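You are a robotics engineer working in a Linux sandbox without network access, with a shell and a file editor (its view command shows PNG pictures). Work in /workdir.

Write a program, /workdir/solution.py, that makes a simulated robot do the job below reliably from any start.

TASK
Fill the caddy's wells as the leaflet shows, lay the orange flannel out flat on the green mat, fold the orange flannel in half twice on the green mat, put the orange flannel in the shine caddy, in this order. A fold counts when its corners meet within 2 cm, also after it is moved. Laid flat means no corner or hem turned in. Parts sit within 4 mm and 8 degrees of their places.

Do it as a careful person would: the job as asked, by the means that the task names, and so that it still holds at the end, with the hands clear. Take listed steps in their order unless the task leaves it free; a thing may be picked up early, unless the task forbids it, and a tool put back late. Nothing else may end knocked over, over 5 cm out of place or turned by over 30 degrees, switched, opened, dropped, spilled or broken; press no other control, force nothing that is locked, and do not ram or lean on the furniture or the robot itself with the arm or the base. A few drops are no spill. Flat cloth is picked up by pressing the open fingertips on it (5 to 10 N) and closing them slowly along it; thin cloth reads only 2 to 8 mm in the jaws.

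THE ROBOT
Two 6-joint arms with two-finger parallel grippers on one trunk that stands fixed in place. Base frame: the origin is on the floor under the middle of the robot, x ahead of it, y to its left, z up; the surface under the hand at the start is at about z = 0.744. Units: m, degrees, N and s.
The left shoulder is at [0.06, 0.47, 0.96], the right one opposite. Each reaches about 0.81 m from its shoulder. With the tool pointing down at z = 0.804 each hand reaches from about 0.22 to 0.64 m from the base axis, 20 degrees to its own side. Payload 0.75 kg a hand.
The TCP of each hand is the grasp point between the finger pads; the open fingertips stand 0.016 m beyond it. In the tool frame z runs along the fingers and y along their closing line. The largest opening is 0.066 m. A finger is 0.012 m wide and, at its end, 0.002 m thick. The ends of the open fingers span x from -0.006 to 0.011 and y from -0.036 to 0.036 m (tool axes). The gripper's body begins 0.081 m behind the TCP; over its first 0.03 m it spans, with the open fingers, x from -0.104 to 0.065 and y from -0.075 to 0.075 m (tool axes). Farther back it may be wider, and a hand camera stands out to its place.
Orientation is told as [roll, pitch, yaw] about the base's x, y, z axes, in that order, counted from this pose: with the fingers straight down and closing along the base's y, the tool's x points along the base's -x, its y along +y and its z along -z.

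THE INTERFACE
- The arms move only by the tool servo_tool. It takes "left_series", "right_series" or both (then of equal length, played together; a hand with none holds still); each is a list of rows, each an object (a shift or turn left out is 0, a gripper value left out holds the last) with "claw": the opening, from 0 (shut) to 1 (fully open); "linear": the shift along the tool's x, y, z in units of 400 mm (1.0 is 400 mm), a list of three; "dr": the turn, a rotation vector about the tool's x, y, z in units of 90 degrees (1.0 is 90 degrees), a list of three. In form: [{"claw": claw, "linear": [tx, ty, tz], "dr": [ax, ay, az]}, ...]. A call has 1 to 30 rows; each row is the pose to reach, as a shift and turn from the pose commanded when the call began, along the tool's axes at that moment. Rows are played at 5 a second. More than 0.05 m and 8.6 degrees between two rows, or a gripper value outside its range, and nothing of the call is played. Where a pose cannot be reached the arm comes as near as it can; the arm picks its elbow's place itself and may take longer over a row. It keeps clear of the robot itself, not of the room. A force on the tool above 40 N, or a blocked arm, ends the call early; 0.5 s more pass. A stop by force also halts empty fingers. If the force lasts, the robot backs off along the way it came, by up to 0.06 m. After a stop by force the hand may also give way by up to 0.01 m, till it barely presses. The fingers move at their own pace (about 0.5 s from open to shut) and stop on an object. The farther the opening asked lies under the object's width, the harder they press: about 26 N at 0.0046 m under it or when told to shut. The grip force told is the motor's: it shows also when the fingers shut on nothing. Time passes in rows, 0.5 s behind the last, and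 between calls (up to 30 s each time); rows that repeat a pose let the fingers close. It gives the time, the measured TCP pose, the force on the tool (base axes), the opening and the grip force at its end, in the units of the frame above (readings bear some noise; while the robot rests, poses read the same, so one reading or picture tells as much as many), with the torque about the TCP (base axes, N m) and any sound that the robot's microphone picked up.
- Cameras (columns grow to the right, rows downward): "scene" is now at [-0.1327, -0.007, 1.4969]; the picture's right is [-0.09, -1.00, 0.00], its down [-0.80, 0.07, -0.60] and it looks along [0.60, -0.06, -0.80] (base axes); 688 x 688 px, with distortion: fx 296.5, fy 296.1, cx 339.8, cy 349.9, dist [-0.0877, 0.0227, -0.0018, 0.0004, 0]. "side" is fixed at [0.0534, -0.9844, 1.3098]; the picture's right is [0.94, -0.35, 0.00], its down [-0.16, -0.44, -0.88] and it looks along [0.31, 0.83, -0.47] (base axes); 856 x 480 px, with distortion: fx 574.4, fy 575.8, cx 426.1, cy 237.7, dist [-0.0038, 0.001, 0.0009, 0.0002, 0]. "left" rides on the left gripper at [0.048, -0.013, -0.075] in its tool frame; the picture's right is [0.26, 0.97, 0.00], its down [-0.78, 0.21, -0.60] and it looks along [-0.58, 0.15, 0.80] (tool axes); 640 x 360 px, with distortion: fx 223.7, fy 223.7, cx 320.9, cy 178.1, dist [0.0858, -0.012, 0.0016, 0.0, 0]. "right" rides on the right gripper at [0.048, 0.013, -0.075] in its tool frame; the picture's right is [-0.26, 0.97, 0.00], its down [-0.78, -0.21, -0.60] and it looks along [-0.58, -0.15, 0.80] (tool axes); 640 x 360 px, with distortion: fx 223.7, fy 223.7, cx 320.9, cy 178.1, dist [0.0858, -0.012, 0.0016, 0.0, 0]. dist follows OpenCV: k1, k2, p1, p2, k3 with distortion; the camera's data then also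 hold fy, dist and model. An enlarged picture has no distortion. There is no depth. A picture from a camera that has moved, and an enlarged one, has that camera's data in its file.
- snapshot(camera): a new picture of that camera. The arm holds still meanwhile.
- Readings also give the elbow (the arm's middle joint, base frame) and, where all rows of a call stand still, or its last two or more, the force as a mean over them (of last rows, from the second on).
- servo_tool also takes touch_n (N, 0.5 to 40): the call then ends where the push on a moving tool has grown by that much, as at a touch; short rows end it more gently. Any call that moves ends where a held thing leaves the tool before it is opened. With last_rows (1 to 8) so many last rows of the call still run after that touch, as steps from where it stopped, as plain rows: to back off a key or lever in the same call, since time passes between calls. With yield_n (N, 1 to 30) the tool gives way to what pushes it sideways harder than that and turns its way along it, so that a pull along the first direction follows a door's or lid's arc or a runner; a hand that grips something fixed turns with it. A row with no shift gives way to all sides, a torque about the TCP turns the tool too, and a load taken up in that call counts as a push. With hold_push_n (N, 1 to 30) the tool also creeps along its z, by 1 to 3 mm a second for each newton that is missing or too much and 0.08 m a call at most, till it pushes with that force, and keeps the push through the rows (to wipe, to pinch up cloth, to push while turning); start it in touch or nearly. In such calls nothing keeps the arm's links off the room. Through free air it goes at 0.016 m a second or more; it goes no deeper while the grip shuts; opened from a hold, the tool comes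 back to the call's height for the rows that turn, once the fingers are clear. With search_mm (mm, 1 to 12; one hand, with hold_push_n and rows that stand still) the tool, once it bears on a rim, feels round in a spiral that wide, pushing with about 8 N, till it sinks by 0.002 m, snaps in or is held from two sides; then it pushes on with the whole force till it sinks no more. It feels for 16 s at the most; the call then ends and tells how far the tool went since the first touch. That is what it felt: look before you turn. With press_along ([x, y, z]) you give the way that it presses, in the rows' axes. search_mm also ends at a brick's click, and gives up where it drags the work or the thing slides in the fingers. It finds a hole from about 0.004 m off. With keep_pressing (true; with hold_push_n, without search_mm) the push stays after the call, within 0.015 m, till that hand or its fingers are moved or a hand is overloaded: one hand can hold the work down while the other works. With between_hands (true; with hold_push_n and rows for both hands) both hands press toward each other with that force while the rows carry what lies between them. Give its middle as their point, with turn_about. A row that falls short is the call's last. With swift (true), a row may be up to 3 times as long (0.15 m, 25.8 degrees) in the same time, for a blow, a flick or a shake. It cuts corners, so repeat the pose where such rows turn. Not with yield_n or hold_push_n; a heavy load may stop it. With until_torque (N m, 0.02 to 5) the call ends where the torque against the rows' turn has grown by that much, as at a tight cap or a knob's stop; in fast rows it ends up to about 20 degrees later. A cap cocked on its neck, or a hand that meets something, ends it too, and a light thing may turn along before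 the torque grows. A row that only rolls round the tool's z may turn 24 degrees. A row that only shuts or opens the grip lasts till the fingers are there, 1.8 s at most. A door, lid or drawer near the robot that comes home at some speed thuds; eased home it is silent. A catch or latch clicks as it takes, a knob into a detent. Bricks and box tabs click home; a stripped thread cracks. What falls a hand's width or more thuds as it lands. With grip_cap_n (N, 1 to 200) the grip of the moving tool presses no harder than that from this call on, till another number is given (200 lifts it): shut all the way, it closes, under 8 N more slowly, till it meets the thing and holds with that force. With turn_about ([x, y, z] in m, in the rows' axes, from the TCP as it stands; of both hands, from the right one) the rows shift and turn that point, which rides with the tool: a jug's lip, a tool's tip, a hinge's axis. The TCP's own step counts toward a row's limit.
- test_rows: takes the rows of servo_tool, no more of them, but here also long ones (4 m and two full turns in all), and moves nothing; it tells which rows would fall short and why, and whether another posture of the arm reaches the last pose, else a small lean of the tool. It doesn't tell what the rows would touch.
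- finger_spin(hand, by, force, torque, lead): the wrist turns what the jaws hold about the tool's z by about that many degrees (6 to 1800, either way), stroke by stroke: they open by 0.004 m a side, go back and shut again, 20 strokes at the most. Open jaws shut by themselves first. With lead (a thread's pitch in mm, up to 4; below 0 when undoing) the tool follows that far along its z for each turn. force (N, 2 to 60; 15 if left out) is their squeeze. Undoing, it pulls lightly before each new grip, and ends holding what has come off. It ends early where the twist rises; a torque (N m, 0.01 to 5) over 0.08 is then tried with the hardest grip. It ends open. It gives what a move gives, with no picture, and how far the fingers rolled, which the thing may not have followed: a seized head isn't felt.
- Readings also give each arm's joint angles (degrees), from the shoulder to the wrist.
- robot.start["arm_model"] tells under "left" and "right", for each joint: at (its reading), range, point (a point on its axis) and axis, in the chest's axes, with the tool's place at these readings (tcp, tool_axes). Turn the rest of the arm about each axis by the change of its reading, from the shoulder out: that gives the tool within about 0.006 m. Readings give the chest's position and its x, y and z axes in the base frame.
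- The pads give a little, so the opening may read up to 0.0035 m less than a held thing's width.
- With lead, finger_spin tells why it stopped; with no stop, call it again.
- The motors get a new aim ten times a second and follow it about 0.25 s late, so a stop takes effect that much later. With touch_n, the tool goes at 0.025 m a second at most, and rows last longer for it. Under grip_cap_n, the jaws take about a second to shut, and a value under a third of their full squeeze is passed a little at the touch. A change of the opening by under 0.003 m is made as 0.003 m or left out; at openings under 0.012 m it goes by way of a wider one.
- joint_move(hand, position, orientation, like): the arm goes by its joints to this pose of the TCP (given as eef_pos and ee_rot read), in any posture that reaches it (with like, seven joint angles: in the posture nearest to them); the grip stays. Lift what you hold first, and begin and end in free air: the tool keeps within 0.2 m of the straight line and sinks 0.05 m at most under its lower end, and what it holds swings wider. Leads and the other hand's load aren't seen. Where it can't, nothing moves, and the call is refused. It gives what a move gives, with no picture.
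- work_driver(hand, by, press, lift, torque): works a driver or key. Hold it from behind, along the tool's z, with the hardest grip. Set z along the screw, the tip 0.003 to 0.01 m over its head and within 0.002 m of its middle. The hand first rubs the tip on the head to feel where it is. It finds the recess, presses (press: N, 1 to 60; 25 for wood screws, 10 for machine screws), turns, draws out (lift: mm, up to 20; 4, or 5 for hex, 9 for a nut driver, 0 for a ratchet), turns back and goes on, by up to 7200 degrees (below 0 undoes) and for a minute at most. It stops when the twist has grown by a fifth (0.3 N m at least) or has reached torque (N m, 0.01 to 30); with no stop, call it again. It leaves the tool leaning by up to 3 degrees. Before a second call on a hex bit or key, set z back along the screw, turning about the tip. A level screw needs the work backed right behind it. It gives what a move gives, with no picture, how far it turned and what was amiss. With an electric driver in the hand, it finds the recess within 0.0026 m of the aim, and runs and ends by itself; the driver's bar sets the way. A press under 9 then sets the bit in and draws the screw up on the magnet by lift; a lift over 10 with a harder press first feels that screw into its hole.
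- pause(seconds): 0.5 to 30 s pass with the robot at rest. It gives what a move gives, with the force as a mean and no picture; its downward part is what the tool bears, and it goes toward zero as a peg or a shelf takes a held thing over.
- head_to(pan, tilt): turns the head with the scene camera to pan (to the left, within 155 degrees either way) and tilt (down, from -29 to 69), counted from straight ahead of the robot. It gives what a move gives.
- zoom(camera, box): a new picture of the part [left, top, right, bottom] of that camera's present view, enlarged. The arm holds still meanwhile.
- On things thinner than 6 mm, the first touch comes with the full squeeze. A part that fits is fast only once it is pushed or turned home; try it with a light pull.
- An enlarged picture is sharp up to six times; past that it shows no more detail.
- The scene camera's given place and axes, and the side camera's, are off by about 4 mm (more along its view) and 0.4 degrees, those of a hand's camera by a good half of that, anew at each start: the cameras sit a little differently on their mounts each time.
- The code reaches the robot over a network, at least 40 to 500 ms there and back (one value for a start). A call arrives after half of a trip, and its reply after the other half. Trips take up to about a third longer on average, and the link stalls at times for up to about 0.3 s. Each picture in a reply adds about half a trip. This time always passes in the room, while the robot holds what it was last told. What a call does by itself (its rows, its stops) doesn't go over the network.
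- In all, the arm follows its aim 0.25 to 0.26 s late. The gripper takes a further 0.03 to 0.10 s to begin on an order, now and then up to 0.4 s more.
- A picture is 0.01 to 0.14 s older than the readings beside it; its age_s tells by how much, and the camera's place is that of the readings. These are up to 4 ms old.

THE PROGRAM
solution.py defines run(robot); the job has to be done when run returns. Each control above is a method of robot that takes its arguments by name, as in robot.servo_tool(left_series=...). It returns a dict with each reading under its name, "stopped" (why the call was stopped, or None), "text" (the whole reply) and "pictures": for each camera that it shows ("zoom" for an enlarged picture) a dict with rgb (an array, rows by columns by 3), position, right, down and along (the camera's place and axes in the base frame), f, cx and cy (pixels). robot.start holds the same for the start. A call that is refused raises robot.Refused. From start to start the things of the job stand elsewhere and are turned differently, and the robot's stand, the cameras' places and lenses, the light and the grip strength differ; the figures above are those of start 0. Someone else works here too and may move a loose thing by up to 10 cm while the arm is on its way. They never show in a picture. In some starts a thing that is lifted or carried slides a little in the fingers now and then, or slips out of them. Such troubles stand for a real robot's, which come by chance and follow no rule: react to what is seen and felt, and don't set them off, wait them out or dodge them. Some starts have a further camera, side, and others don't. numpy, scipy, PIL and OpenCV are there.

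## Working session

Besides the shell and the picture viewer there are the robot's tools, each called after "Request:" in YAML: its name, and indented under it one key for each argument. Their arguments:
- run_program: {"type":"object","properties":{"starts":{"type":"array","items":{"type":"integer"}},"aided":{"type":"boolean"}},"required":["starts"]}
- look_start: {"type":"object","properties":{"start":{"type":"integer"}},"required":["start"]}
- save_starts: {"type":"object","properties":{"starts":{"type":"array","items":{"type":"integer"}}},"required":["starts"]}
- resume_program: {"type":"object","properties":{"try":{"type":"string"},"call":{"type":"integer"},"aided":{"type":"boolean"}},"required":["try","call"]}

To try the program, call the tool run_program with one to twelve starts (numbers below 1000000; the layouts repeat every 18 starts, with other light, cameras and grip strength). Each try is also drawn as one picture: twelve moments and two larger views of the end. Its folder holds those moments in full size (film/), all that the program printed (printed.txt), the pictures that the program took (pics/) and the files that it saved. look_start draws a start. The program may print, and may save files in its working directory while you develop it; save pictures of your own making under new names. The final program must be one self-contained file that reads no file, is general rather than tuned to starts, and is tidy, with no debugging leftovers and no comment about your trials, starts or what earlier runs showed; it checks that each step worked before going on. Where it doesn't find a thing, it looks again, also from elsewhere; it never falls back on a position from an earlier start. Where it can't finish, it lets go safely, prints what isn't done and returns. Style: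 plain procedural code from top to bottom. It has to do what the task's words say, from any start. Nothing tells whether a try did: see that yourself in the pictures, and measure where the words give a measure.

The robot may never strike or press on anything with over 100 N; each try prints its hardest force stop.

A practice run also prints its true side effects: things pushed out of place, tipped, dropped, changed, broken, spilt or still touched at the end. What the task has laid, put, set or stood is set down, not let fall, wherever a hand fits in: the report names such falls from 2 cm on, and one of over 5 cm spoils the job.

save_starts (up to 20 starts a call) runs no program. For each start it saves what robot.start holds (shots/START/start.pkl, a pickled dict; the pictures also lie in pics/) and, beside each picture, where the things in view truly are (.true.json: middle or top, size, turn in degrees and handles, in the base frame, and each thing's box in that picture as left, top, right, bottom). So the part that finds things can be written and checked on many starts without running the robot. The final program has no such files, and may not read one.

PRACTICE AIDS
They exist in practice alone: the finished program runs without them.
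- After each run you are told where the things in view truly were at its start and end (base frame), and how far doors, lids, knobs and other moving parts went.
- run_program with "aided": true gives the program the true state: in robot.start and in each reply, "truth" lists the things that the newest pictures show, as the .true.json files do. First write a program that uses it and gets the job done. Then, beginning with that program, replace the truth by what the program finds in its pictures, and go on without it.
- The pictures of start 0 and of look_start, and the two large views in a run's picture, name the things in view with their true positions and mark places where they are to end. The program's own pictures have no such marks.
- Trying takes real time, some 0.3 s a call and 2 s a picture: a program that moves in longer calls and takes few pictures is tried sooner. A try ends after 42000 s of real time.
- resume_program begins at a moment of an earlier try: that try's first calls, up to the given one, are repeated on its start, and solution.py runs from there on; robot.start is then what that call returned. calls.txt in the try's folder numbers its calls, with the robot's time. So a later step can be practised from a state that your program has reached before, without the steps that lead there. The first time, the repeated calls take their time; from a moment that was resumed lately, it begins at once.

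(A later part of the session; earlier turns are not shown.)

```bash
cd /workdir && cat dev/30_parts.py
```

```text
# ---------------------------------------------------------------- seeing the parts

# Colours as weights of log red, green and blue, and the range of their sum, taken relative to the bench.
RED, WOOD, GREY = ((1, -1, 0), 0.4, 3.0), ((1, 0, -1), 0.25, 1.15), ((1, 0, -1), -0.4, 0.2)
BLACK, PALE, WARM = ((1, 1, 1), -9.0, -1.0), ((1, 1, 1), -0.3, 9.0), ((1, 0, -1), 0.3, 2.0)
# The parts in the order of the leaflet and of the wells, in metres from their feet. "profile" gives heights and radii,
# "rims" the heights of sharp edges, "top" the colour on top and "bands" that of the side at some heights. "grip" is the
# height of the fingertips on a standing part. A fallen one is taken at its "waist", and its axis slopes by "droop".
PARTS = [
    {"name": "wax tin", "radius": 0.028, "height": 0.027, "grip": 0.010, "waist": 0.02, "droop": 0.0,
     "profile": ([0.0, 0.0175, 0.018, 0.0262], [0.027, 0.027, 0.028, 0.028]), "rims": [0.0, 0.018, 0.0262],
     "top": WARM, "bands": [(0.022, RED)]},
    {"name": "dauber", "radius": 0.014, "height": 0.078, "grip": 0.018, "waist": 0.022, "droop": 0.1,
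     "profile": ([0.001, 0.0165, 0.017, 0.027, 0.033, 0.048, 0.07, 0.078],
                 [0.0135, 0.0123, 0.014, 0.014, 0.007, 0.0065, 0.009, 0.005]), "rims": [0.001, 0.017, 0.027, 0.078],
     "top": WOOD, "bands": [(0.009, BLACK), (0.055, WOOD)]},
    {"name": "cream jar", "radius": 0.022, "height": 0.048, "grip": 0.018, "waist": 0.026, "droop": 0.0,
     "profile": ([0.001, 0.033, 0.036, 0.0473], [0.022, 0.022, 0.021, 0.021]), "rims": [0.001, 0.033, 0.036, 0.0473],
     "top": GREY, "bands": [(0.042, BLACK), (0.006, PALE)]},
    {"name": "edge dye bottle", "radius": 0.0165, "height": 0.075, "grip": 0.020, "waist": 0.04, "droop": 0.0,
     "profile": ([0.001, 0.053, 0.061, 0.062, 0.0745], [0.0165, 0.0165, 0.009, 0.0118, 0.0118]),
     "rims": [0.001, 0.053, 0.062, 0.0745], "top": GREY, "bands": [(0.068, BLACK)]}]
LYING = [heading(angle) for angle in np.radians(np.arange(0, 360, 12))]


def girth(part, z):
    return np.interp(z, *part["profile"], left=0.0, right=0.0)


def outline_marks(part, eye):
    """Points on the edges that a part shows to an eye in its own xz plane, and the way that these edges run."""
    points, tangents = [], []
    for z in part["rims"]:
        circle, normals = ring(girth(part, z), round(1300 * girth(part, z)))
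        points += list(circle + z * UP)
        tangents += list(np.cross(normals, UP))
    for z in np.arange(0.003, part["height"] - 0.002, 0.004):
        slope = (girth(part, z + 0.0002) - girth(part, z - 0.0002)) / 0.0004
        cosine = (girth(part, z) + slope * (eye[2] - z)) / eye[0]
        for angle in (math.acos(cosine), -math.acos(cosine)) if abs(cosine) < 1 else ():
            points.append(girth(part, z) * heading(angle) + z * UP)
            tangents.append(unit(slope * heading(angle) + UP))
    points, tangents = np.array(points), np.array(tangents)
    sight = (eye - points) / np.linalg.norm(eye - points, axis=1, keepdims=True)
    x, y, z = np.moveaxis(points + np.arange(0.001, 0.1, 0.001)[:, None, None] * sight, -1, 0)
    hidden = np.any(np.hypot(x, y) < girth(part, z) - 1e-4, 0)
    return points[~hidden], tangents[~hidden]


def edge_field(view, blur):
    """For each pixel, the doubled direction of its colour edge, of unit length where that edge is distinct."""
    if ("edges", blur) not in view:
        across, down = (cv2.Sobel(log_colours(view, blur), -1, *order) / 8 for order in ((1, 0), (0, 1)))
        view["edges", blur] = (np.stack([(across ** 2 - down ** 2).sum(-1), 2 * (across * down).sum(-1)], -1)
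                               / ((across ** 2 + down ** 2).sum(-1, keepdims=True) + (0.05 / blur) ** 2))
    return view["edges", blur]


def foot_of(part, place, axis):
    """The foot of a part that stands at a place, or lies there with its middle."""
    return place + (1 - axis[2]) * ((part["radius"] + 0.022 * part["droop"]) * UP - part["height"] / 2 * axis)


def coloured(view, points, colour):
    """For each row of points, the share of them that a picture shows in this colour."""
    weights, low, high = colour
    values = (np.log(sample(view["rgb"], project(view, points)) + 6.0) - state["bench"]) @ weights
    return np.mean((values > low) & (values < high), 1)


def match_part(view, part, feet, axis, cell):
    """How well a picture agrees with a part whose foot is at each of some points that lie near together."""
    if axis[2]:
        bands = [(ring(0.6 * girth(part, part["height"] - 0.003), 8)[0] + (part["height"] - 0.003) * UP, part["top"])]
    else:
        bands = [(ring(girth(part, z), 16)[0][[-2, -1, 0, 1, 2]] + z * UP, colour) for z, colour in part["bands"]]
        axis = unit(axis - part["droop"] * UP)
    eyes = view["position"] - feet
    toward = eyes - np.outer(eyes @ axis, axis)
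    spans = np.linalg.norm(toward, axis=1, keepdims=True)
    frames = np.stack([toward / spans, np.cross(axis, toward / spans), 0 * toward + axis], 1)
    points, tangents = outline_marks(part, np.array([spans.mean(), 0.0, eyes.mean(0) @ axis]))
    marks = feet[:, None] + points @ frames
    pixels = project(view, marks)
    along = (project(view, marks + 0.001 * tangents @ frames) - pixels) @ [1, 1j]
    field = edge_field(view, max(1, round(0.4 * cell * view["f"] / np.linalg.norm(eyes.mean(0)))))
    agree = -(sample(field, pixels) @ [1, -1j] * (along / (np.abs(along) + 1e-9)) ** 2).real
    shown = (sample(free_of_fingers(view), pixels) * (marks[..., 0] > hidden_before(view, marks[..., 2]))
             * ((marks - view["position"]) @ view["along"] > 0.02) * (marks[..., 2] > surface_at(feet)[:, 2:] - 0.005))
    tinted = np.prod([np.minimum(0.4 + coloured(view, feet[:, None] + band @ frames, colour), 1)
                      for band, colour in bands], 0)
    return (agree * shown).sum(1) / np.maximum(shown.sum(1), 0.6 * len(points)) * tinted


def around(place, reach, cell):
    return level_grid(place - reach, place + reach + cell / 2, cell, place[2]).reshape(-1, 3)


def fanned(axis, degrees):
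    return [axis] if axis[2] else [turn(UP * math.radians(angle)) @ axis for angle in degrees]


def spot_part(view, part, places, axes=(UP,)):
    """The best match for a part near one of these places and along one of these axes: its score, place and axis."""
    tiles = np.floor((places - places.min(0))[:, :2] / 0.1) @ [1, 100]
    matches = []
    for axis in axes:
        for tile in np.unique(tiles):
            scores = match_part(view, part, foot_of(part, places[tiles == tile], axis), axis, 0.003)
            matches.append((scores.max(), places[tiles == tile][scores.argmax()], axis))
    _, place, rough = max(matches, key=lambda match: match[0])
    near, matches = around(place, 0.003, 0.0005), []
    for axis in fanned(rough, range(-8, 9, 2)):
        scores = match_part(view, part, foot_of(part, near, axis), axis, 0.0005)
        matches.append((scores.max(), np.average(near, 0, np.maximum(scores - 0.9 * scores.max(), 1e-9)), axis))
    return max(matches, key=lambda match: match[0])


def bench_views():
    """Pictures of the bench, each with the places that it shows: from the scene camera, then from the hands'."""
    middle = state["mat"][1]
    for low, high in (((0.19, -0.1), (0.66, middle + 0.57)), ((0.19, middle - 0.52), (0.66, -0.08))):
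        view = scene_zoom(corners_of(np.r_[np.add(low, high) / 2, 0], np.subtract(high, low) / 2, BENCH_Z + 0.03))
        yield view, surface_at(level_grid(low, high, 0.003, 0.0).reshape(-1, 3))
    for x, y in [(x, y) for x in (0.27, 0.46) for y in middle + np.arange(0.45, -0.4, -0.2)]:
        hand = "left" if y > 0 else "right"
        facing = -SIDE[hand] * math.pi / 3
        park([other(hand)])
        approach({hand: carrying(hand, np.array([x, y, 0.9]) - 0.04 * heading(facing), facing)}, 0.0)
        view = hand_view(hand)
        state["bench"] = bench_seen(view)
        yield view, surface_at(around(np.array([x, y, 0.0]), 0.105, 0.003))


def find_part(number):
    """A part's place and axis, and the things that the fingers must keep off: x, y, radius and top of each."""
    wide = scene_view()
    state["bench"] = bench_seen(wide)
    things = [np.r_[point[:2], 0.0, WALL_Z] for point in from_frame(state["caddy"], box_outline(
        wide, state["caddy"], CADDY_HALF - 0.003, lambda side: WALL_Z, 25)[0]) if surface_at(point)[2] < DECK_Z]
    things += [np.r_[well_place(k)[:2], PARTS[k]["radius"], TRAY_Z + PARTS[k]["height"]] for k in state["filled"]]
    heap = map_flannel(wide, BENCH_LOW, BENCH_HIGH, 0.003)
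    if heap is not None:
        things += [np.r_[point[:2], 0.0, BENCH_Z + 0.025] for point in heap["grid"][heap["mask"]][::20]]
    for count, (view, places) in enumerate(bench_views()):
        if count == 0:
            others = [(part, spot_part(view, part, places)) for k, part in enumerate(PARTS)
                      if k != number and k not in state["filled"]]
            things += [np.r_[place[:2], part["radius"], place[2] + part["height"]]
                       for part, (score, place, _) in others if score > 0.44]
        for axes, least in (([UP], 0.47), (LYING, 0.52)):
            doubted = state["doubted"].setdefault((number, count, len(axes)), [])
            fresh = np.all(np.linalg.norm(places[:, None] - np.reshape(doubted, (-1, 3)), axis=2) > 0.02, 1)
            score, place, axis = spot_part(view, PARTS[number], places[fresh], axes)
            log("SEEN", PARTS[number]["name"], count, "%.2f" % score, place, axis, thing(PARTS[number]["name"])["centre"], thing(PARTS[number]["name"])["tilt"])
            if score > least:
                if score < least + 0.13:
                    doubted.append(place)
                return place, axis, things
    raise Trouble(f"the {PARTS[number]['name']} was not found")


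def close_look(hand, part, place, axis):
    """The place and axis of a part under a hand, as the hand's camera sees it, or None if it isn't there."""
    view = hand_view(hand)
    state["bench"] = bench_seen(view)
    score, place, axis = spot_part(view, part, around(place, 0.016, 0.002), fanned(axis, (-12, 0, 12)))
    log("CLOSE", hand, part["name"], "%.2f" % score, place, axis, thing(part["name"])["centre"])
    return (place, axis) if score > 0.56 else None


def held_foot(view, part, foot):
    """The foot of an upright part in the fingers, in tool axes, after any slide that the hand's camera shows."""
    position, axes = view["tool"]
    slides = np.arange(-0.003, 0.025, 0.001)
    scores = match_part(view, part, position + axes @ foot - np.outer(slides, UP), UP, 0.003)
    log("HELD", "%.3f %.2f %.2f" % (slides[scores.argmax()], scores.max(), scores[:7].max()), opening(view["hand"]))
    return foot - slides[scores.argmax()] * UP @ axes * (scores.max() > max(0.3, scores[:7].max() + 0.1))


def well_place(number):
    return from_frame(state["caddy"], np.r_[WELLS[number], TRAY_Z])


def well_seen(view, number, foot):
    """Where a well is, from the arc of its rim that a hand's camera sees past the part held over it, or None."""
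    place, free = well_place(number), free_of_fingers(view)
    body = [ring(radius + 0.0005, 16)[0] + z * UP for z, radius in zip(*PARTS[number]["profile"])]
    covered = project(view, view["tool"][0] + view["tool"][1] @ foot + np.concatenate(body))
    cv2.fillConvexPoly(free, cv2.convexHull(np.int32(covered)), 0)
    circle, normals = ring(WELL_RADII[number], 90)
    for reach in (12, 6, 3):
        good, pixels, across = find_edges(view, at_height(place, DECK_Z) + circle, normals, reach, well_to_wood, free)
        fit = least_squares(lambda x: np.r_[edge_misses(view, at_height(x, DECK_Z) + circle[good], pixels, across),
                                            (x - well_place(number)[:2]) / 0.003],
                            place[:2], loss="soft_l1", x_scale=0.002)
        place = at_height(fit.x, TRAY_Z)
    log("WELL", 1000 * (place - well_place(number)), np.sum(np.abs(fit.fun[:-2]) < 1.0))
    return place if np.sum(np.abs(fit.fun[:-2]) < 1.0) >= 12 else None


def look_at_wells():
    """Finds the caddy and notes which wells hold their parts. The hands must be out of the way."""
    view = find_caddy([k for k in range(4) if k not in state["filled"]])
    matches = [spot_part(view, part, around(well_place(k), 0.006, 0.002)) for k, part in enumerate(PARTS)]
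    state["filled"] = [k for k, (score, place, _) in enumerate(matches)
                       if score > 0.42 and np.linalg.norm(place - well_place(k)) < 0.006]
    log("WELLS", state["filled"], [("%.2f" % m[0], np.round(1000 * (m[1] - well_place(k))[:2])) for k, m in enumerate(matches)])


# ---------------------------------------------------------------- filling the wells

CLEAR_Z = BENCH_Z + 0.1  # over the tallest part
PITCHES = np.radians([0, -8, 8, -16, 16, 24, 32])


def open_width(part):
    return min(2 * part["radius"] + 0.018, FULL_OPENING)


def holds(hand):
    return opening(hand) > 0.008


def finger_room(part, tips, facing, things):
    """How far the open fingers round a part stay from other things."""
    x, y, radius, top = np.transpose(things)
    rise = top - tips[2]
    along, across, _ = np.abs(to_frame(np.r_[tips[:2], facing], np.c_[x, y, top])).T
    room = np.hypot(np.maximum(along - 0.008 - 0.3 * rise, 0),
                    np.maximum(across - open_width(part) / 2 - 0.004 - 0.55 * rise, 0)) - radius
    return room.min(initial=0.015, where=rise > -0.005)


def best_grip(hand, part, place, things, pitches):
    """The tool axes and pitch that leave the fingers round a standing part most room, the wrist turned little."""
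    natural, tips = bearing(outward(hand, place)), place + part["grip"] * UP
    options = sorted((0.002 * abs(roll) + 0.012 * abs(pitch) - finger_room(part, tips, natural + roll, things),
                      natural + roll, pitch) for roll in np.radians(np.arange(-120, 121, 10)) for pitch in pitches)
    for _, facing, pitch in options:
        if is_free(hand, *tips_at(tips, pitched(facing, pitch)), open_width(part)):
            return pitched(facing, pitch), pitch
    return None, None


def over(hand, point, axes):
    """The pose with the fingertips at a point, drawn toward the shoulder if the arm can't reach that."""
    position = tips_at(point, axes)[0]
    for _ in range(20):
        if not within_reach(hand, position, axes):
            position = position - 0.004 * outward(hand, position)
    return position, axes


def withdraw(hand, part):
    """Opens the jaws and lifts the hand over all parts."""
    set_jaws({hand: open_width(part)}, 2)
    move(hand, *over(hand, at_height(held_point(hand), CLEAR_Z), state["goal"][hand][1]), step=0.015)
    reset_aim(hand)


def grip_point(part, place, axis, axes):
    if axis[2]:
        return place + part["grip"] * UP
    return foot_of(part, place, axis) + part["waist"] * axis + 0.007 * axes[:, 2]


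def pick(hand, part, place, axis, axes):
    """Grips a part, guided by the hand's camera. Gives its foot in the tool's axes, or None with the hand up."""
    set_jaws({hand: open_width(part)})
    approach({hand: over(hand, at_height(grip_point(part, place, axis, axes), CLEAR_Z), axes)}, 0.0)
    top = place[2] + (part["height"] if axis[2] else 2 * part["radius"]) + 0.012
    for _ in range(2):
        seen = close_look(hand, part, place, axis)
        if seen is None:
            break
        axes = turn(UP * (1 - axis[2]) * (bearing(seen[1]) - bearing(axis))) @ axes
        place, axis = seen
        move(hand, *tips_at(at_height(grip_point(part, place, axis, axes), top), axes), step=0.015)
    else:
        settle([hand], 0.0015, 2)
        if not move(hand, *tips_at(grip_point(part, place, axis, axes), axes), step=0.01)["stopped"]:
            settle([hand], 0.001, 2)
            set_jaws({hand: 0.0}, 2)
            show(hand, "gripped")
            if abs(opening(hand) + 0.0015 - 2 * part["radius"]) < 0.005:
                position, axes = hand_pose(hand)
                return (foot_of(part, place, axis) - position) @ axes * [1, 0, 1]
    withdraw(hand, part)
    return None


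def carry(hand, foot, points, axes, step=0.018):
    """Takes a held part's foot through points. False if the part is lost."""
    for point in points:
        if holds(hand):
            move(hand, *over(hand, point + axes @ (FINGERTIP - foot), axes), step=step)
    return holds(hand)


def lift(hand, foot, end, things):
    """Lifts a held part over the things that lie on its way to a point. Gives that point at this height."""
    position, axes = state["goal"][hand]
    start = position + axes @ foot
    x, y, radius, top = np.transpose(things)
    along, across, _ = to_frame(np.r_[start[:2], bearing(end - start)], np.c_[x, y, top]).T
    near = (along > 0) & (along < np.linalg.norm(end - start) + 0.06) & (np.abs(across) < radius + 0.06)
    height = top.max(initial=MAT_Z + 0.005, where=near) + 0.025
    carry(hand, foot, [at_height(start, height)], axes)
    return at_height(end, height)


def stand_on_mat(hand, part, foot, spot, axes, things):
    """Carries a held part to a spot, lowers it till it bears and lets go. False if it was lost on the way."""
    held = carry(hand, foot, [lift(hand, foot, spot, things), spot + 0.022 * UP], axes)
    if held:
        play({hand: [state["aim"][hand]] * 9}, **push_down([hand], 3.0))
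        show(hand, "stood")
        held = holds(hand)
    withdraw(hand, part)
    return held


def stand_up(part, place, axis, spot, things):
    """Takes a fallen part with the fingers slanting toward its foot, tips it upright and stands it at a spot."""
    for slant, skew, hand in itertools.product(np.radians([-35, -25, -12, 0, 15]), (0, 0.15, -0.15, 0.3, -0.3), HANDS):
        axes = pitched(bearing(axis) + skew, slant)
        if is_free(hand, *tips_at(grip_point(part, place, axis, axes), axes), open_width(part)):
            break
    else:
        return
    log("STAND UP", hand, slant, skew)
    park([other(hand)])
    foot = pick(hand, part, place, axis, axes)
    if foot is not None:
        carry(hand, foot, [at_height(foot_of(part, place, axis), CLEAR_Z)], axes)
        for pitch, facing in itertools.product(slant + np.radians(np.arange(90, 0, -4)), (1.9, 2.2, 1.6, 2.5)):
            axes = pitched(-SIDE[hand] * facing, pitch)
            if is_free(hand, spot + part["radius"] * math.cos(pitch - slant) * UP - axes @ foot, axes):
                break
        log("TIPPED", math.degrees(pitch - slant), facing)
        carry(hand, foot, [at_height(spot, CLEAR_Z)], axes)
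        stand_on_mat(hand, part, foot, spot + part["radius"] * math.cos(pitch - slant) * UP, axes, things)


def insert(number, foot, axes, things):
    """Carries the part in the right hand over the tray to its well and sinks it in. False if it didn't go in."""
    def depth():
        position, frame = hand_pose("right")
        return DECK_Z - (position + frame @ foot)[2]

    part, behind = PARTS[number], 0.075 * heading(state["caddy"][2])
    entry = lift("right", foot, from_frame(state["caddy"], [WELLS[0, 0], CADDY_HALF[1], 0.0]) + behind, things)
    lookout_point = at_height(well_place(number) - 0.008 * level(axes[:, 0]), DECK_Z + 0.045)
    if not carry("right", foot, [entry, lookout_point + behind, lookout_point], axes):
        return False
    view = hand_view("right")
    foot = held_foot(view, part, foot)
    well = well_seen(view, number, foot)
    if well is None or not carry("right", foot, [at_height(well, DECK_Z + 0.005)], axes, 0.012):
        return False
    settle(["right"], 0.0006)
    show("right", "over well")
    carry("right", foot, [at_height(well, DECK_Z - 0.0045)], axes, 0.002)
    show("right", "tried %.4f" % depth())
    deepest = min(part["grip"] - 0.004, DECK_Z - TRAY_Z - 0.001)  # the fingertips must stay out of the well
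    if depth() > 0.004 and state["readings"]["right_wrist_force"][2] < 9.0:
        carry("right", foot, [at_height(well, DECK_Z - deepest)], axes, 0.003)
    elif holds("right") and deepest > 0.01:
        play({"right": [state["aim"]["right"]] * 3}, search_mm=4, **push_down(["right"], 6.0))
        take_stock("right")
    show("right", "seated %.4f" % depth())
    return depth() > 0.65 * deepest


def fill_well(number):
    """One try at a well: the left hand stands the part on the mat, where the right hand takes it."""
    part = PARTS[number]
    spot = np.array([max(0.32, state["mat"][0] - 0.14), -0.015, MAT_Z])
    place, axis, things = find_part(number)
    if not axis[2]:
        stand_up(part, place, axis, spot, things)
        return
    well_axes, pitch = best_grip("right", part, well_place(number), things, PITCHES)
    if well_axes is None:
        raise Trouble(f"the well of the {part['name']} is out of reach")
    log("WELL GRIP", pitch, math.degrees(attitude(well_axes)[0]))
    if best_grip("right", part, place, things, [pitch])[0] is None:
        hand = min(HANDS, key=lambda hand: np.linalg.norm(place - SHOULDER[hand]))
        axes, first_pitch = best_grip(hand, part, place, things, PITCHES)
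        if axes is None:
            raise Trouble(f"the {part['name']} is out of reach")
        park([other(hand)])
        foot = pick(hand, part, place, UP, axes)
        axes = best_grip(hand, part, spot, things, [first_pitch])[0]
        if foot is None or not stand_on_mat(hand, part, foot, spot, axes, things):
            return
        place = spot
    park(["left"])
    axes = best_grip("right", part, place, things, [pitch])[0]
    foot = pick("right", part, place, UP, axes)
    if foot is None:
        return
    if not insert(number, foot, well_axes, things) and holds("right"):
        carry("right", foot, [at_height(held_point("right"), CLEAR_Z + 0.02)], well_axes)
        reset_aim("right")
        stand_on_mat("right", part, foot, spot, best_grip("right", part, spot, things, [pitch])[0], things)
    else:
        withdraw("right", part)


def fill_wells():
    """Fills the wells in the leaflet's order, looking at all of them after each try."""
    state["filled"], state["doubted"] = [], {}
    for _ in range(20):
        park(HANDS)
        look_at_wells()
        empty = [number for number in range(4) if number not in state["filled"]]
        mark("wells%d" % _)
        if not empty:
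            return
        fill_well(empty[0])
    raise Trouble("the wells could not all be filled")
```

```bash
cd /workdir && cat dev/25_hands.py dev/35_flannel.py dev/40_cloth.py dev/50_flatten.py dev/60_fold.py
```

```text
# ---------------------------------------------------------------- placing the fingertips

FINGERTIP = np.array([0.003, 0.0, TIP])  # midway between the ends of the fingers, in tool axes
# Points that enclose the gripper's body, the housing on its front and the camera on its back, in tool axes.
HAND_HULL = np.array([[x, y, z] for x in (-0.035, 0.035) for y in (-0.075, 0.075) for z in (-0.075, -0.15)]
                     + [[x, y, z] for x, z in ((-0.104, -0.081), (-0.13, -0.11), (-0.11, -0.15), (0.068, -0.06))
                        for y in (-0.028, 0.028)])


def tips_at(point, axes):
    return point - axes @ FINGERTIP, axes


def tips_of(hand):
    position, axes = hand_pose(hand)
    return position + axes @ FINGERTIP


def shifted(pose, shift):
    return pose[0] + shift, pose[1]


def level(vector):
    return unit(at_height(vector, 0.0))


def other(hand):
    return HANDS[hand == "left"]


def surface_at(points):
    """The points on the bench, the mat or the caddy under or over these."""
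    points = np.array(points, float)
    in_caddy = to_frame(state["caddy"], points)[..., :2]
    on_mat = np.all(np.abs(to_frame(state["mat"], points)[..., :2]) < MAT_HALF + 0.01, -1)
    points[..., 2] = np.where(np.all(np.abs(in_caddy) < CADDY_HALF, -1),
                              np.where(in_caddy[..., 0] < DECK_BACK, DECK_Z, TRAY_Z), np.where(on_mat, MAT_Z, BENCH_Z))
    return points


def is_free(hand, position, axes, width=0.05):
    """Whether a pose is within reach, with a little to spare, and clear of bench, robot's stand and leaflet."""
    if not within_reach(hand, position + 0.012 * outward(hand, position) - 0.01 * UP, axes):
        return False
    fingers = [[x * (0.008 + 0.3 * rise), y * (width / 2 + 0.004 + 0.55 * rise), TIP - rise]
               for rise in np.arange(0.036, 0.08, 0.006) for x in (1, -1) for y in (1, -1)]
    shape = np.r_[HAND_HULL, fingers]
    aim = motor_aim(hand, readings_for(hand, position, axes), 0.0)
    hull = position + shape @ axes.T
    both = np.r_[hull, aim[0] + shape @ aim[1].T]
    beyond = to_frame(state["mat"], hull)[:, 0] - MAT_HALF - 0.5 * (hull[:, 2] - BENCH_Z)
    return bool(hull[:, 2].min() > MAT_Z + 0.006 and not np.any((both[:, 0] < PLATFORM_X) & (both[:, 2] < PLATFORM_Z + 0.005))
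                and not np.any((beyond > 0) & (hull[:, 2] < 1.03) & (hull[:, 1] < state["mat"][1] + 0.13)))


def leaning(hand, point, facing, toward, leans, pitch=0.0):
    """The first free pose with the fingertips at a point, among those that lean toward a direction by these degrees."""
    for lean in leans:
        pose = tips_at(point, tool_axes(facing, np.radians(lean * toward + pitch * heading(facing))))
        if is_free(hand, *pose):
            return pose
    return None


def carrying(hand, point, facing, pitch=0.0, toward=None):
    """A free pose with the fingertips at a point, or as near it as there is one, leaning no more than it must."""
    home = at_height(SHOULDER[hand] + 0.35 * heading(-0.7 * SIDE[hand]), max(point[2], 0.9))
    for share in np.linspace(0, 1, 41):
        place = point + share * (home - point)
        pose = (leaning(hand, place, facing, outward(hand, place) if toward is None else toward, range(0, 75, 2), pitch)
                or leaning(hand, place, facing, -heading(0), range(3, 31, 3), pitch))
        if pose is not None:
            return pose
    raise Trouble("a place is out of reach")


def apart(poses):
    """Whether the two hands are clear of each other in these poses."""
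    hulls = [poses[hand][0] + HAND_HULL @ poses[hand][1].T for hand in HANDS]
    return any((hulls[0] @ heading(angle)).min() > (hulls[1] @ heading(angle)).max() for angle in np.arange(0, 3.2, 0.2))


def go(poses, shift=np.zeros(3), **options):
    return follow({hand: [shifted(pose, shift)] for hand, pose in poses.items()}, **options)


def goals(hands):
    return {hand: state["goal"][hand] for hand in hands}


def approach(poses, height=0.07):
    """Brings hands from where they are to a height over their poses, keeping well above the bench."""
    paths = {}
    for hand, pose in poses.items():
        above = shifted(pose, height * UP)
        on_way = blend(hand, state["goal"][hand], above, 0.6, True)
        paths[hand] = [(at_height(on_way[0], max(on_way[0][2], 0.93)), on_way[1]), above]
    follow(paths, step=0.045, swing=True)


def push_down(hands, push):
    """The options of a call in which the hands press straight down."""
    down = np.zeros(3)
    for hand in hands:
        high, low = (pose_of(hand, readings_for(hand, *shifted(state["goal"][hand], z * UP))) for z in (0.0, -0.01))
        down += unit(low[0] - high[0]) @ state["aim"][hand][1]
    return {"hold_push_n": push, "press_along": unit(down).tolist()}


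def pitched(facing, pitch):
    return tool_axes(facing, pitch * heading(facing))


def facing_of(hand):
    return attitude(state["goal"][hand][1])[0]


def held_point(hand):
    position, axes = state["goal"][hand]
    return position + axes @ FINGERTIP


# ---------------------------------------------------------------- seeing the flannel

FLANNEL = 0.27  # the length of its sides
FIRST_STRIPE = 0.06  # how far from a corner the first red stripe crosses each hem
CLOTH_Z = 0.745
CELL = 0.001


def map_flannel(view, low, high, cell=CELL):
    """Maps of the flannel from above, or None. Its warmth is about 1.3 where it faces the camera, less on folds."""
    grid = level_grid(low, high, cell, CLOTH_Z)
    red, green, blue = np.moveaxis(sample(log_colours(view, 0.6), project(view, grid)), -1, 0)
    warmth = np.where(red > 0, red - blue - state["bench"][0] + state["bench"][2], 0)
    over_caddy = np.all(np.abs(to_frame(state["caddy"], grid)[..., :2] - [0.008, -0.008]) < CADDY_HALF + 0.012 + cell, -1)
    cores = patches(opened(warmth > 0.9, 3), 0.0004 / cell ** 2)
    near = cv2.distanceTransform(np.uint8(~np.any(cores, 0)), cv2.DIST_L2, 3) * cell < 0.012 if cores else False
    found = patches(near & (warmth > np.where(over_caddy, 0.9, 0.4)), 0.008 / cell ** 2)
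    if not found:
        return None
    redness = red - green - 0.39 * warmth
    return {"grid": grid, "warmth": warmth, "stripes": redness - np.median(redness[found[0]]), "mask": filled(found[0])}


def outline_of(flannel):
    """The outline as evenly spaced points, anticlockwise from above."""
    rows = max(cv2.findContours(flannel["mask"].astype(np.uint8), cv2.RETR_EXTERNAL, cv2.CHAIN_APPROX_NONE)[0], key=len)
    points = gaussian_filter1d(flannel["grid"][rows[:, 0, 1], rows[:, 0, 0]], 0.8, axis=0, mode="wrap")
    if cv2.contourArea(points[:, :2].astype(np.float32), True) < 0:
        points = points[::-1]
    points = np.r_[points, points[:1]]
    run = np.r_[0, np.cumsum(np.linalg.norm(np.diff(points, axis=0), axis=1))]
    return np.stack([np.interp(np.arange(0, run[-1], CELL), run, points[:, k]) for k in range(3)], -1)


def mapped(flannel, name, points):
    """Values of one of the flannel's maps at points."""
    cells = (np.asarray(points) - flannel["grid"][0, 0])[..., 1::-1] / CELL
    return sample(flannel[name].astype(np.float32), cells)


def fit_line(points):
    """The middle and direction of points along a line, and how far they stray from it."""
    middle = points.mean(0)
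    _, spreads, directions = np.linalg.svd(points - middle, full_matrices=False)
    return middle, directions[0] * np.sign(directions[0] @ (points[-1] - points[0])), spreads[1] / len(points) ** 0.5


def first_stripe(flannel, leg, side):
    """How far along a stretch of the outline the first stripe meets it."""
    inward = side * np.cross(UP, leg[8:] - leg[:-8]) / (8 * CELL)
    redness = np.mean([mapped(flannel, "stripes", leg[4:-4] + inset * inward) for inset in (0.003, 0.005, 0.007)], 0)
    hits = np.flatnonzero((redness > 0.07) & (redness == maximum_filter1d(redness, 9)))
    return (hits[0] + 4) * CELL if len(hits) else math.inf


def find_tips(flannel):
    """The points where the outline juts out, each with its two legs and how much it looks like a flat corner."""
    outline = flannel["outline"]
    bends = sum(np.arctan2(np.cross(outline - np.roll(outline, span, 0), np.roll(outline, -span, 0) - outline)[:, 2],
                           ((outline - np.roll(outline, span, 0)) * (np.roll(outline, -span, 0) - outline)).sum(1))
                for span in (4, 10, 20)) / 3
    tips = []
    for index in np.flatnonzero((bends == maximum_filter1d(bends, 41, mode="wrap")) & (bends > 0.5)):
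        around = np.roll(outline, -index, 0)
        legs = [around[:85], np.r_[around[:1], around[:-85:-1]]]
        lines = [fit_line(leg[3:40]) for leg in legs]
        inward = unit(np.cross(UP, lines[0][1] - lines[1][1]))
        angle = math.acos(np.clip(lines[0][1] @ lines[1][1], -1, 1))
        fan = np.array([around[0] + reach * turn(UP * angle * share) @ inward
                        for reach in np.arange(0.008, 0.04, 0.003) for share in np.linspace(-0.3, 0.3, 7)])
        marks = {"angle": angle, "stray": max(line[2] for line in lines), "spread": mapped(flannel, "warmth", fan).std(),
                 "first": first_stripe(flannel, legs[0], 1), "second": first_stripe(flannel, legs[1], -1)}
        stripes = np.mean([1 / (1 + ((marks[k] - FIRST_STRIPE) / 0.012) ** 2) if marks[k] < 1 else 0.25
                           for k in ("first", "second")])
        shape = 1 / (1 + (((angle - math.pi / 2) / 0.3) ** 2 + (marks["stray"] / 0.001) ** 2
                          + (marks["spread"] / 0.08) ** 2) / 4)
        half = np.clip(angle, 1.4, 2.0) / 2
        tips.append({"point": around[0], "inward": inward, "legs": [turn(UP * sign * half) @ inward for sign in (-1, 1)],
                     "corner": stripes ** 2 * (0.5 + 0.5 * shape) * 0.8 + 0.2 * shape, "marks": marks})
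    return tips


def fit_box(outline):
    """The corners where the four straight sides of an outline meet: far left, near left, near right, far right."""
    yaw = wrapped(math.radians(cv2.minAreaRect(outline[:, :2].astype(np.float32))[2]), math.pi / 2)
    local = to_frame((0, 0, yaw), outline)
    low, high = local.min(0), local.max(0)
    sides = []
    for axis, bound in ((0, high), (1, high), (0, low), (1, low)):
        share = (local[:, 1 - axis] - low[1 - axis]) / (high - low)[1 - axis]
        side = outline[(np.abs(local[:, axis] - bound[axis]) < 0.4 * (high - low)[axis]) & (np.abs(share - 0.5) < 0.36)]
        if len(side) < 10:
            return from_frame((0, 0, yaw), [[high[0], high[1], CLOTH_Z], [low[0], high[1], CLOTH_Z],
                                            [low[0], low[1], CLOTH_Z], [high[0], low[1], CLOTH_Z]])
        dx, dy, x, y = cv2.fitLine(side[:, :2].astype(np.float32) / CELL, cv2.DIST_HUBER, 0, 0.01, 0.01).ravel()
        sides.append(np.cross([x * CELL, y * CELL, 1.0], [dx, dy, 0.0]))
    meets = np.cross(sides, np.roll(sides, -1, 0))
    return np.c_[meets[:, :2] / meets[:, 2:], [CLOTH_Z] * 4]


def describe(flannel):
    flannel["outline"] = outline_of(flannel)
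    flannel["middle"] = flannel["grid"][flannel["mask"]].mean(0)
    flannel["area"] = flannel["mask"].sum() * CELL ** 2
    flannel["tips"] = find_tips(flannel)
    flannel["box"] = box = fit_box(flannel["outline"])
    flannel["sides"] = np.linalg.norm(box - np.roll(box, 1, 0), axis=1)
    flannel["gaps"] = np.linalg.norm(flannel["outline"] - box[:, None], axis=2).min(1)
    return flannel


def look_at_flannel():
    """Finds the flannel in a wide view and maps it from an enlarged one. The hands must be out of the way."""
    for attempt in range(3):
        view = scene_view()
        state["bench"] = bench_seen(view)
        rough = map_flannel(view, BENCH_LOW, BENCH_HIGH, 0.003)
        if rough is not None:
            points = rough["grid"][rough["mask"]]
            low, high = points.min(0) - 0.025, points.max(0) + 0.025
            flannel = map_flannel(scene_zoom(corners_of(np.r_[(low + high)[:2] / 2, 0], (high - low) / 2, CLOTH_Z)),
                                  low, high)
            if flannel is not None:
                return describe(flannel)
    raise Trouble("the flannel was not found")


# ---------------------------------------------------------------- handling cloth

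PINCH_WIDTH = 0.045
LAYER = 0.0018  # what each layer of a pinched ridge reads in the jaws


def pressing(hand, point, facing, pitch=0):
    """A free pose with both fingertips on the surface at a point, pitched about as asked, or None."""
    return leaning(hand, surface_at(point), facing, heading(facing),
                   sorted(range(-44, 45, 2), key=lambda lean: abs(lean - pitch)))


def layers(hand):
    return opening(hand) / LAYER


def slide_jaws(hands, width, **options):
    """Brings the jaws slowly to a width. The rows sway a little, so that they keep their pace."""
    for _ in range(4):
        rows = 2 * math.ceil(max(abs(opening(hand) - width) for hand in hands) / 0.011 + 1e-6)
        aims = {hand: [shifted(state["aim"][hand], 0.0006 * min(row, rows + 1 - row + 0.5) * state["aim"][hand][1][:, 0])
                       for row in range(1, rows + 1)] for hand in hands}
        if not play(aims, {hand: claw_ramp(hand, width, rows) for hand in hands}, **options)["stopped"]:
            break


def rise(poses, height):
    """Lifts the hands off the surface that they pressed on."""
    go(poses, height * UP, step=0.012)
    for hand in poses:
        reset_aim(hand)


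def pinch(poses, push=5.0, width=PINCH_WIDTH, height=0.03):
    """From above their poses, presses the open fingertips on the cloth, closes them along it and lifts a little."""
    go(poses, 0.02 * UP, step=0.02, jaws=width)
    settle(poses, 0.0015, 2)
    go(poses, step=0.007)
    play({hand: [state["aim"][hand]] * 3 for hand in poses}, **push_down(poses, push))
    peek(poses, "push")
    slide_jaws(poses, 0.0, **push_down(poses, push))
    set_jaws({hand: 0.0 for hand in poses})
    peek(poses, "shut")
    rise(poses, height)
    peek(poses, "up")


def unpinch(poses, width=PINCH_WIDTH):
    """Puts pinched ridges down and smooths them out by opening the jaws along the cloth."""
    go(poses, step=0.008)
    slide_jaws(poses, min(width + 0.008, FULL_OPENING), **push_down(poses, 5.0))
    rise(poses, 0.04)


def lay_down(pose_at, hands, length, drag=0.02, last=0.007):
    """Lowers cloth that hangs this long from the hands, so that it trails behind them.

    pose_at gives a hand's pose from how far it is short of its last place and how high over the mat."""
    def through(points, step):
        follow({hand: [pose_at(hand, *point) for point in points] for hand in hands}, step=step)

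    through([(length + drag + 0.04, length + 0.025)], 0.025)
    peek(hands, "hang")
    through([(length + drag - 0.04, length - 0.02), (drag + 0.03, 0.05), (0.02, last + 0.012), (0.0, last)], 0.016)
    peek(hands, "laid")


def let_go(ways):
    """Opens the jaws and strokes the held ridges flat, each hand moving off in its direction."""
    poses = goals(ways)
    follow({hand: [shifted(poses[hand], 0.012 * way + 0.004 * UP)] for hand, way in ways.items()}, step=0.004, jaws=0.03)
    set_jaws({hand: 0.03 for hand in ways})
    follow({hand: [shifted(poses[hand], 0.03 * way + 0.012 * UP), shifted(poses[hand], 0.035 * way + 0.09 * UP)]
            for hand, way in ways.items()}, step=0.018)


# ---------------------------------------------------------------- laying the flannel flat

DIAGONAL = FLANNEL * math.sqrt(2)
BEAK = 0.034  # how far inside a corner it is pinched, across its diagonal
BEAK_WIDTH = 0.04


def work_place():
    """The frame on the mat where the flannel is laid: as near the middle between the arms as the mat allows."""
    wanted = to_frame(state["mat"], [0.37, 0.0, 0.0])
    return np.r_[from_frame(state["mat"], np.clip(wanted, -0.03, 0.03))[:2], state["mat"][2]]


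def tip_grip(hand, tip, depth=BEAK, pitch=0):
    """A pose that raises a ridge along the middle of a tip, or as nearly along it as the arm allows, or None."""
    point = tip["point"] + depth * tip["inward"]
    if np.all(np.abs(to_frame(state["caddy"], point)[:2]) < CADDY_HALF + 0.03):
        return None
    options = []
    for offset in range(-180, 180, 15):
        facing = bearing(tip["inward"]) + math.radians(offset)
        roll = wrapped(facing - bearing(outward(hand, point)))
        pose = pressing(hand, point, facing, pitch) if abs(roll) < 2.6 else None
        if pose is not None:
            lean = math.asin(pose[1][:, 2] @ heading(facing)) - math.radians(pitch)
            options.append((abs(wrapped(offset, 180)) / 45 + (roll / 2.5) ** 2 + (lean / 0.6) ** 2, pose))
    return min(options, key=lambda option: option[0])[1] if options else None


def holding(hands):
    return all(opening(hand) > 0.001 for hand in hands)


def take(poses, width=BEAK_WIDTH):
    approach(poses)
    pinch(poses, width=width)
    return holding(poses)


def put_down(hands, width=BEAK_WIDTH):
    """Stands the hands on the bench where they are and smooths out what they hold."""
    poses = {}
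    for hand in hands:
        point = held_point(hand)
        poses[hand] = pressing(hand, point, facing_of(hand)) or tips_at(surface_at(point), state["goal"][hand][1])
    unpinch(poses, width)


def trail(hand, end, way, facing, drag):
    """Lifts the held flannel till it hangs free and trails it along the bench, so that a corner lies farthest behind."""
    length = DIAGONAL - BEAK

    def pose_at(_, short, height):
        return carrying(hand, surface_at(end) - short * way + height * UP, facing)

    point, start = held_point(hand), end - (length + drag + 0.04) * way
    turning = wrapped(facing - bearing(outward(hand, start))) - wrapped(facing_of(hand) - bearing(outward(hand, point)))
    follow({hand: [carrying(hand, at_height(point + share * (start - point), z), facing_of(hand) + share * turning
                            + wrapped(bearing(outward(hand, point + share * (start - point))) - bearing(outward(hand, point))))
                   for share, z in ((0.0, 0.86), (0.1, 1.0), (0.3, 1.12), (0.6, 1.13), (0.9, 1.12))]}, step=0.035)
    lay_down(pose_at, [hand], length, drag, 0.012)


def farthest_tip(flannel, point):
    return max(flannel["tips"], key=lambda tip: np.linalg.norm(tip["point"] - point))


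def spread(pose_at, span, length, drag):
    """Lifts what both hands hold, turns it to hang as pose_at has it and lays it down."""
    go(goals(HANDS), 0.06 * UP, step=0.02)
    starts = {hand: held_point(hand) for hand in HANDS}
    facings = {hand: facing_of(hand) for hand in HANDS}
    ends = {hand: pose_at(hand, length + drag + 0.04, length + 0.025) for hand in HANDS}
    ends = {hand: (pose[0] + pose[1] @ FINGERTIP, bearing(np.cross(pose[1][:, 1], UP))) for hand, pose in ends.items()}
    first, last = starts["left"] - starts["right"], ends["left"][0] - ends["right"][0]
    paths = {hand: [] for hand in HANDS}
    for share, rise in ((0.05, 0.5), (0.25, 0.95), (0.5, 1.0), (0.75, 1.0)):
        middle = sum(starts[hand] + np.array([share, share, rise]) * (ends[hand][0] - starts[hand]) for hand in HANDS) / 2
        across = heading(bearing(first) + share * wrapped(bearing(last) - bearing(first)))
        half = (np.linalg.norm(first) + share * (span - np.linalg.norm(first))) / 2
        for hand in HANDS:
            paths[hand].append(carrying(hand, middle + SIDE[hand] * half * across,
                                        facings[hand] + share * wrapped(ends[hand][1] - facings[hand]), STYLE["pitch"]))
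    follow(paths, step=0.03)
    lay_down(pose_at, HANDS, length, drag, 0.012)


def open_out(flannel):
    """Finds a corner, then the one opposite, spreads the flannel between them as a triangle and opens that."""
    place, mat = work_place(), state["mat"]
    lane = max(mat[0] - 0.08, 0.34)
    left, ahead = heading(math.pi / 2), heading(place[2])
    tip = max(flannel["tips"], key=lambda tip: -tip["point"][1])
    if not take({"left": tip_grip("left", tip)}):
        return
    trail("left", np.array([lane, 0.04, 0.0]), -left, facing_of("left"), 0.06)
    put_down(["left"])
    park(["left"])
    tip = farthest_tip(seen("look drag")[0], np.array([lane, 0.04, CLOTH_Z]))
    if not take({"left": tip_grip("left", tip)}):
        return
    trail("left", np.array([lane, max(mat[1] - 0.12, -0.07) + DIAGONAL - BEAK, 0.0]), left, -math.pi / 2, 0.06)
    tip = farthest_tip(seen("look kite")[0], held_point("left"))
    if not take({"right": tip_grip("right", tip)}):
        return
    span = DIAGONAL - 2 * BEAK - 0.004
    apex = np.array([max(0.28, mat[0] - 0.17), max(0.0, mat[1] + 0.01), MAT_Z])
    spread(lambda hand, short, height: carrying(hand, apex + [DIAGONAL / 2 - short, SIDE[hand] * span / 2, height],
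                                                -SIDE[hand] * math.pi / 2, STYLE["pitch"]), span, DIAGONAL / 2, 0.03)
    put_down(["right"])
    park(["right"])
    tip = min(seen("look triangle")[0]["tips"], key=lambda tip: np.linalg.norm(tip["point"] - apex))
    if not take({"right": tip_grip("right", tip, pitch=STYLE["pitch"])}):
        return
    span = FLANNEL - math.sqrt(2) * BEAK - 0.003
    spread(lambda hand, short, height: carrying(hand, from_frame(place, [short - span / 2, SIDE[hand] * span / 2, MAT_Z + height]),
                                                place[2] - SIDE[hand] * math.pi / 4, STYLE["pitch"]), span, FLANNEL - 0.02, 0.03)
    put_down(HANDS)
    park(HANDS)


# ---------------------------------------------------------------- folding

def on_mat(x, y, low, high):
    """The point nearest to x and y from which cloth, stretching from low to high along the mat's axes, lies on it."""
    local = np.clip(to_frame(state["mat"], [x, y, MAT_Z])[:2], 0.012 - MAT_HALF - np.array(low),
                    MAT_HALF - 0.012 - np.array(high))
    return from_frame(state["mat"], np.r_[local, MAT_Z])


def far_hand():
    """The hand that takes the far end of the second fold."""
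    return "left" if state["mat"][1] > -0.01 else "right"


def first_fold(flannel):
    """Lifts the flat flannel by both ends of its middle line and lays it down doubled, the fold toward the robot."""
    box = flannel["box"]
    ends = {"left": (box[0] + box[1]) / 2, "right": (box[2] + box[3]) / 2}
    across = level(ends["left"] - ends["right"])
    spots = {hand: ends[hand] - 0.028 * SIDE[hand] * across for hand in HANDS}
    poses = {hand: pressing(hand, spots[hand], bearing(SIDE[hand] * across)) for hand in HANDS}
    approach(poses)
    pinch(poses)
    half = np.linalg.norm(spots["left"] - spots["right"]) / 2
    ahead, across = heading(state["mat"][2]), heading(state["mat"][2] + math.pi / 2)
    end = on_mat(0.31, 0.03 * SIDE[far_hand()], (0, -FLANNEL / 2), (FLANNEL / 2, FLANNEL / 2))
    go(goals(HANDS), 0.12 * UP, step=0.02)
    lay_down(lambda hand, short, height: carrying(hand, end + (short + 0.015) * ahead + SIDE[hand] * half * across
                                                  + height * UP, bearing(SIDE[hand] * across)), HANDS, 0.125)
    let_go({hand: -ahead for hand in HANDS})


def second_fold(flannel):
    """Raises a ridge of both layers across the doubled flannel, lifts it by both ends and lays it down sideways."""
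    box, far = flannel["box"], far_hand()
    near = other(far)
    closed, hems = surface_at((box[1] + box[2]) / 2), surface_at((box[0] + box[3]) / 2)
    ahead, span = unit(hems - closed), np.linalg.norm(hems - closed)
    for number, reach in enumerate(STYLE["walk"]):
        poses = {far: pressing(far, closed + reach * span * ahead, bearing(ahead))}
        if number == 0:
            approach(poses)
        else:
            go({far: shifted(last, 0.006 * UP)}, step=0.012)
            slide_jaws([far], PINCH_WIDTH)
            go({far: shifted(last, 0.025 * UP)})
        pinch(poses, STYLE["push"], height=0.035 if number + 1 < len(STYLE["walk"]) else 0.015)
        last = poses[far]
    way = SIDE[near] * np.cross(UP, ahead)
    clamp = {near: carrying(near, closed + 0.02 * ahead + 0.005 * UP, bearing(ahead), 32, -way)}
    set_jaws({near: 0.04})
    approach({near: shifted(clamp[near], -0.04 * ahead)}, 0.05)
    go(clamp, 0.015 * UP - 0.01 * ahead, step=0.015)
    settle([near], 0.0015, 2)
    go(clamp, step=0.008)
    peek([near], "push")
    slide_jaws([near], 0.0)
    set_jaws({near: 0.0})
    peek([near], "up")
    gap = STYLE["walk"][-1] * span - 0.02
    ahead, way = heading(state["mat"][2]), SIDE[near] * heading(state["mat"][2] + math.pi / 2)
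    end = on_mat(closed[0], 0.01 * SIDE[far], (0, -0.14 * (near == "left")), (span, 0.14 * (near == "right")))

    def pose_at(hand, short, height):
        return carrying(hand, end + (0.02 + gap * (hand == far)) * ahead - (short + 0.015) * way + height * UP,
                        bearing(ahead), 32 * (hand == near), way * (1 if hand == far else -1))

    follow({hand: [shifted(state["goal"][hand], (0.13 if hand == far else 0.14) * UP)] for hand in HANDS}, step=0.02)
    lay_down(pose_at, HANDS, 0.125)
    let_go({hand: way for hand in HANDS})
    go(goals([near]), -0.05 * ahead + 0.05 * way + 0.03 * UP)
    park([near])


def stow(flannel):
    """Pinches all layers of the folded flannel, carries it level and sets it down in the caddy's tray."""
    box = flannel["box"]
    ends = {"left": (box[0] + box[1]) / 2, "right": (box[2] + box[3]) / 2}
    closed, hems = ends[other(far_hand())], ends[far_hand()]
    spot = closed + STYLE["stow"] * unit(hems - closed)
    facing = bearing(ends["left"] - ends["right"])
    poses = {"right": pressing("right", spot, facing)}
    approach(poses)
    pinch(poses, 8.0)
    offset = turn(UP * (state["caddy"][2] + math.pi / 2 - facing)) @ (spot - box.mean(0))
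    target = tips_at(from_frame(state["caddy"], [0.04, 0.0, TRAY_Z]) + offset, tool_axes(state["caddy"][2] + math.pi / 2))
    follow({"right": [shifted(poses["right"], 0.13 * UP), shifted(target, 0.13 * UP)]}, step=0.02)
    peek(["right"], "hang")
    unpinch({"right": target})
    go(goals(["right"]), 0.1 * UP)
```

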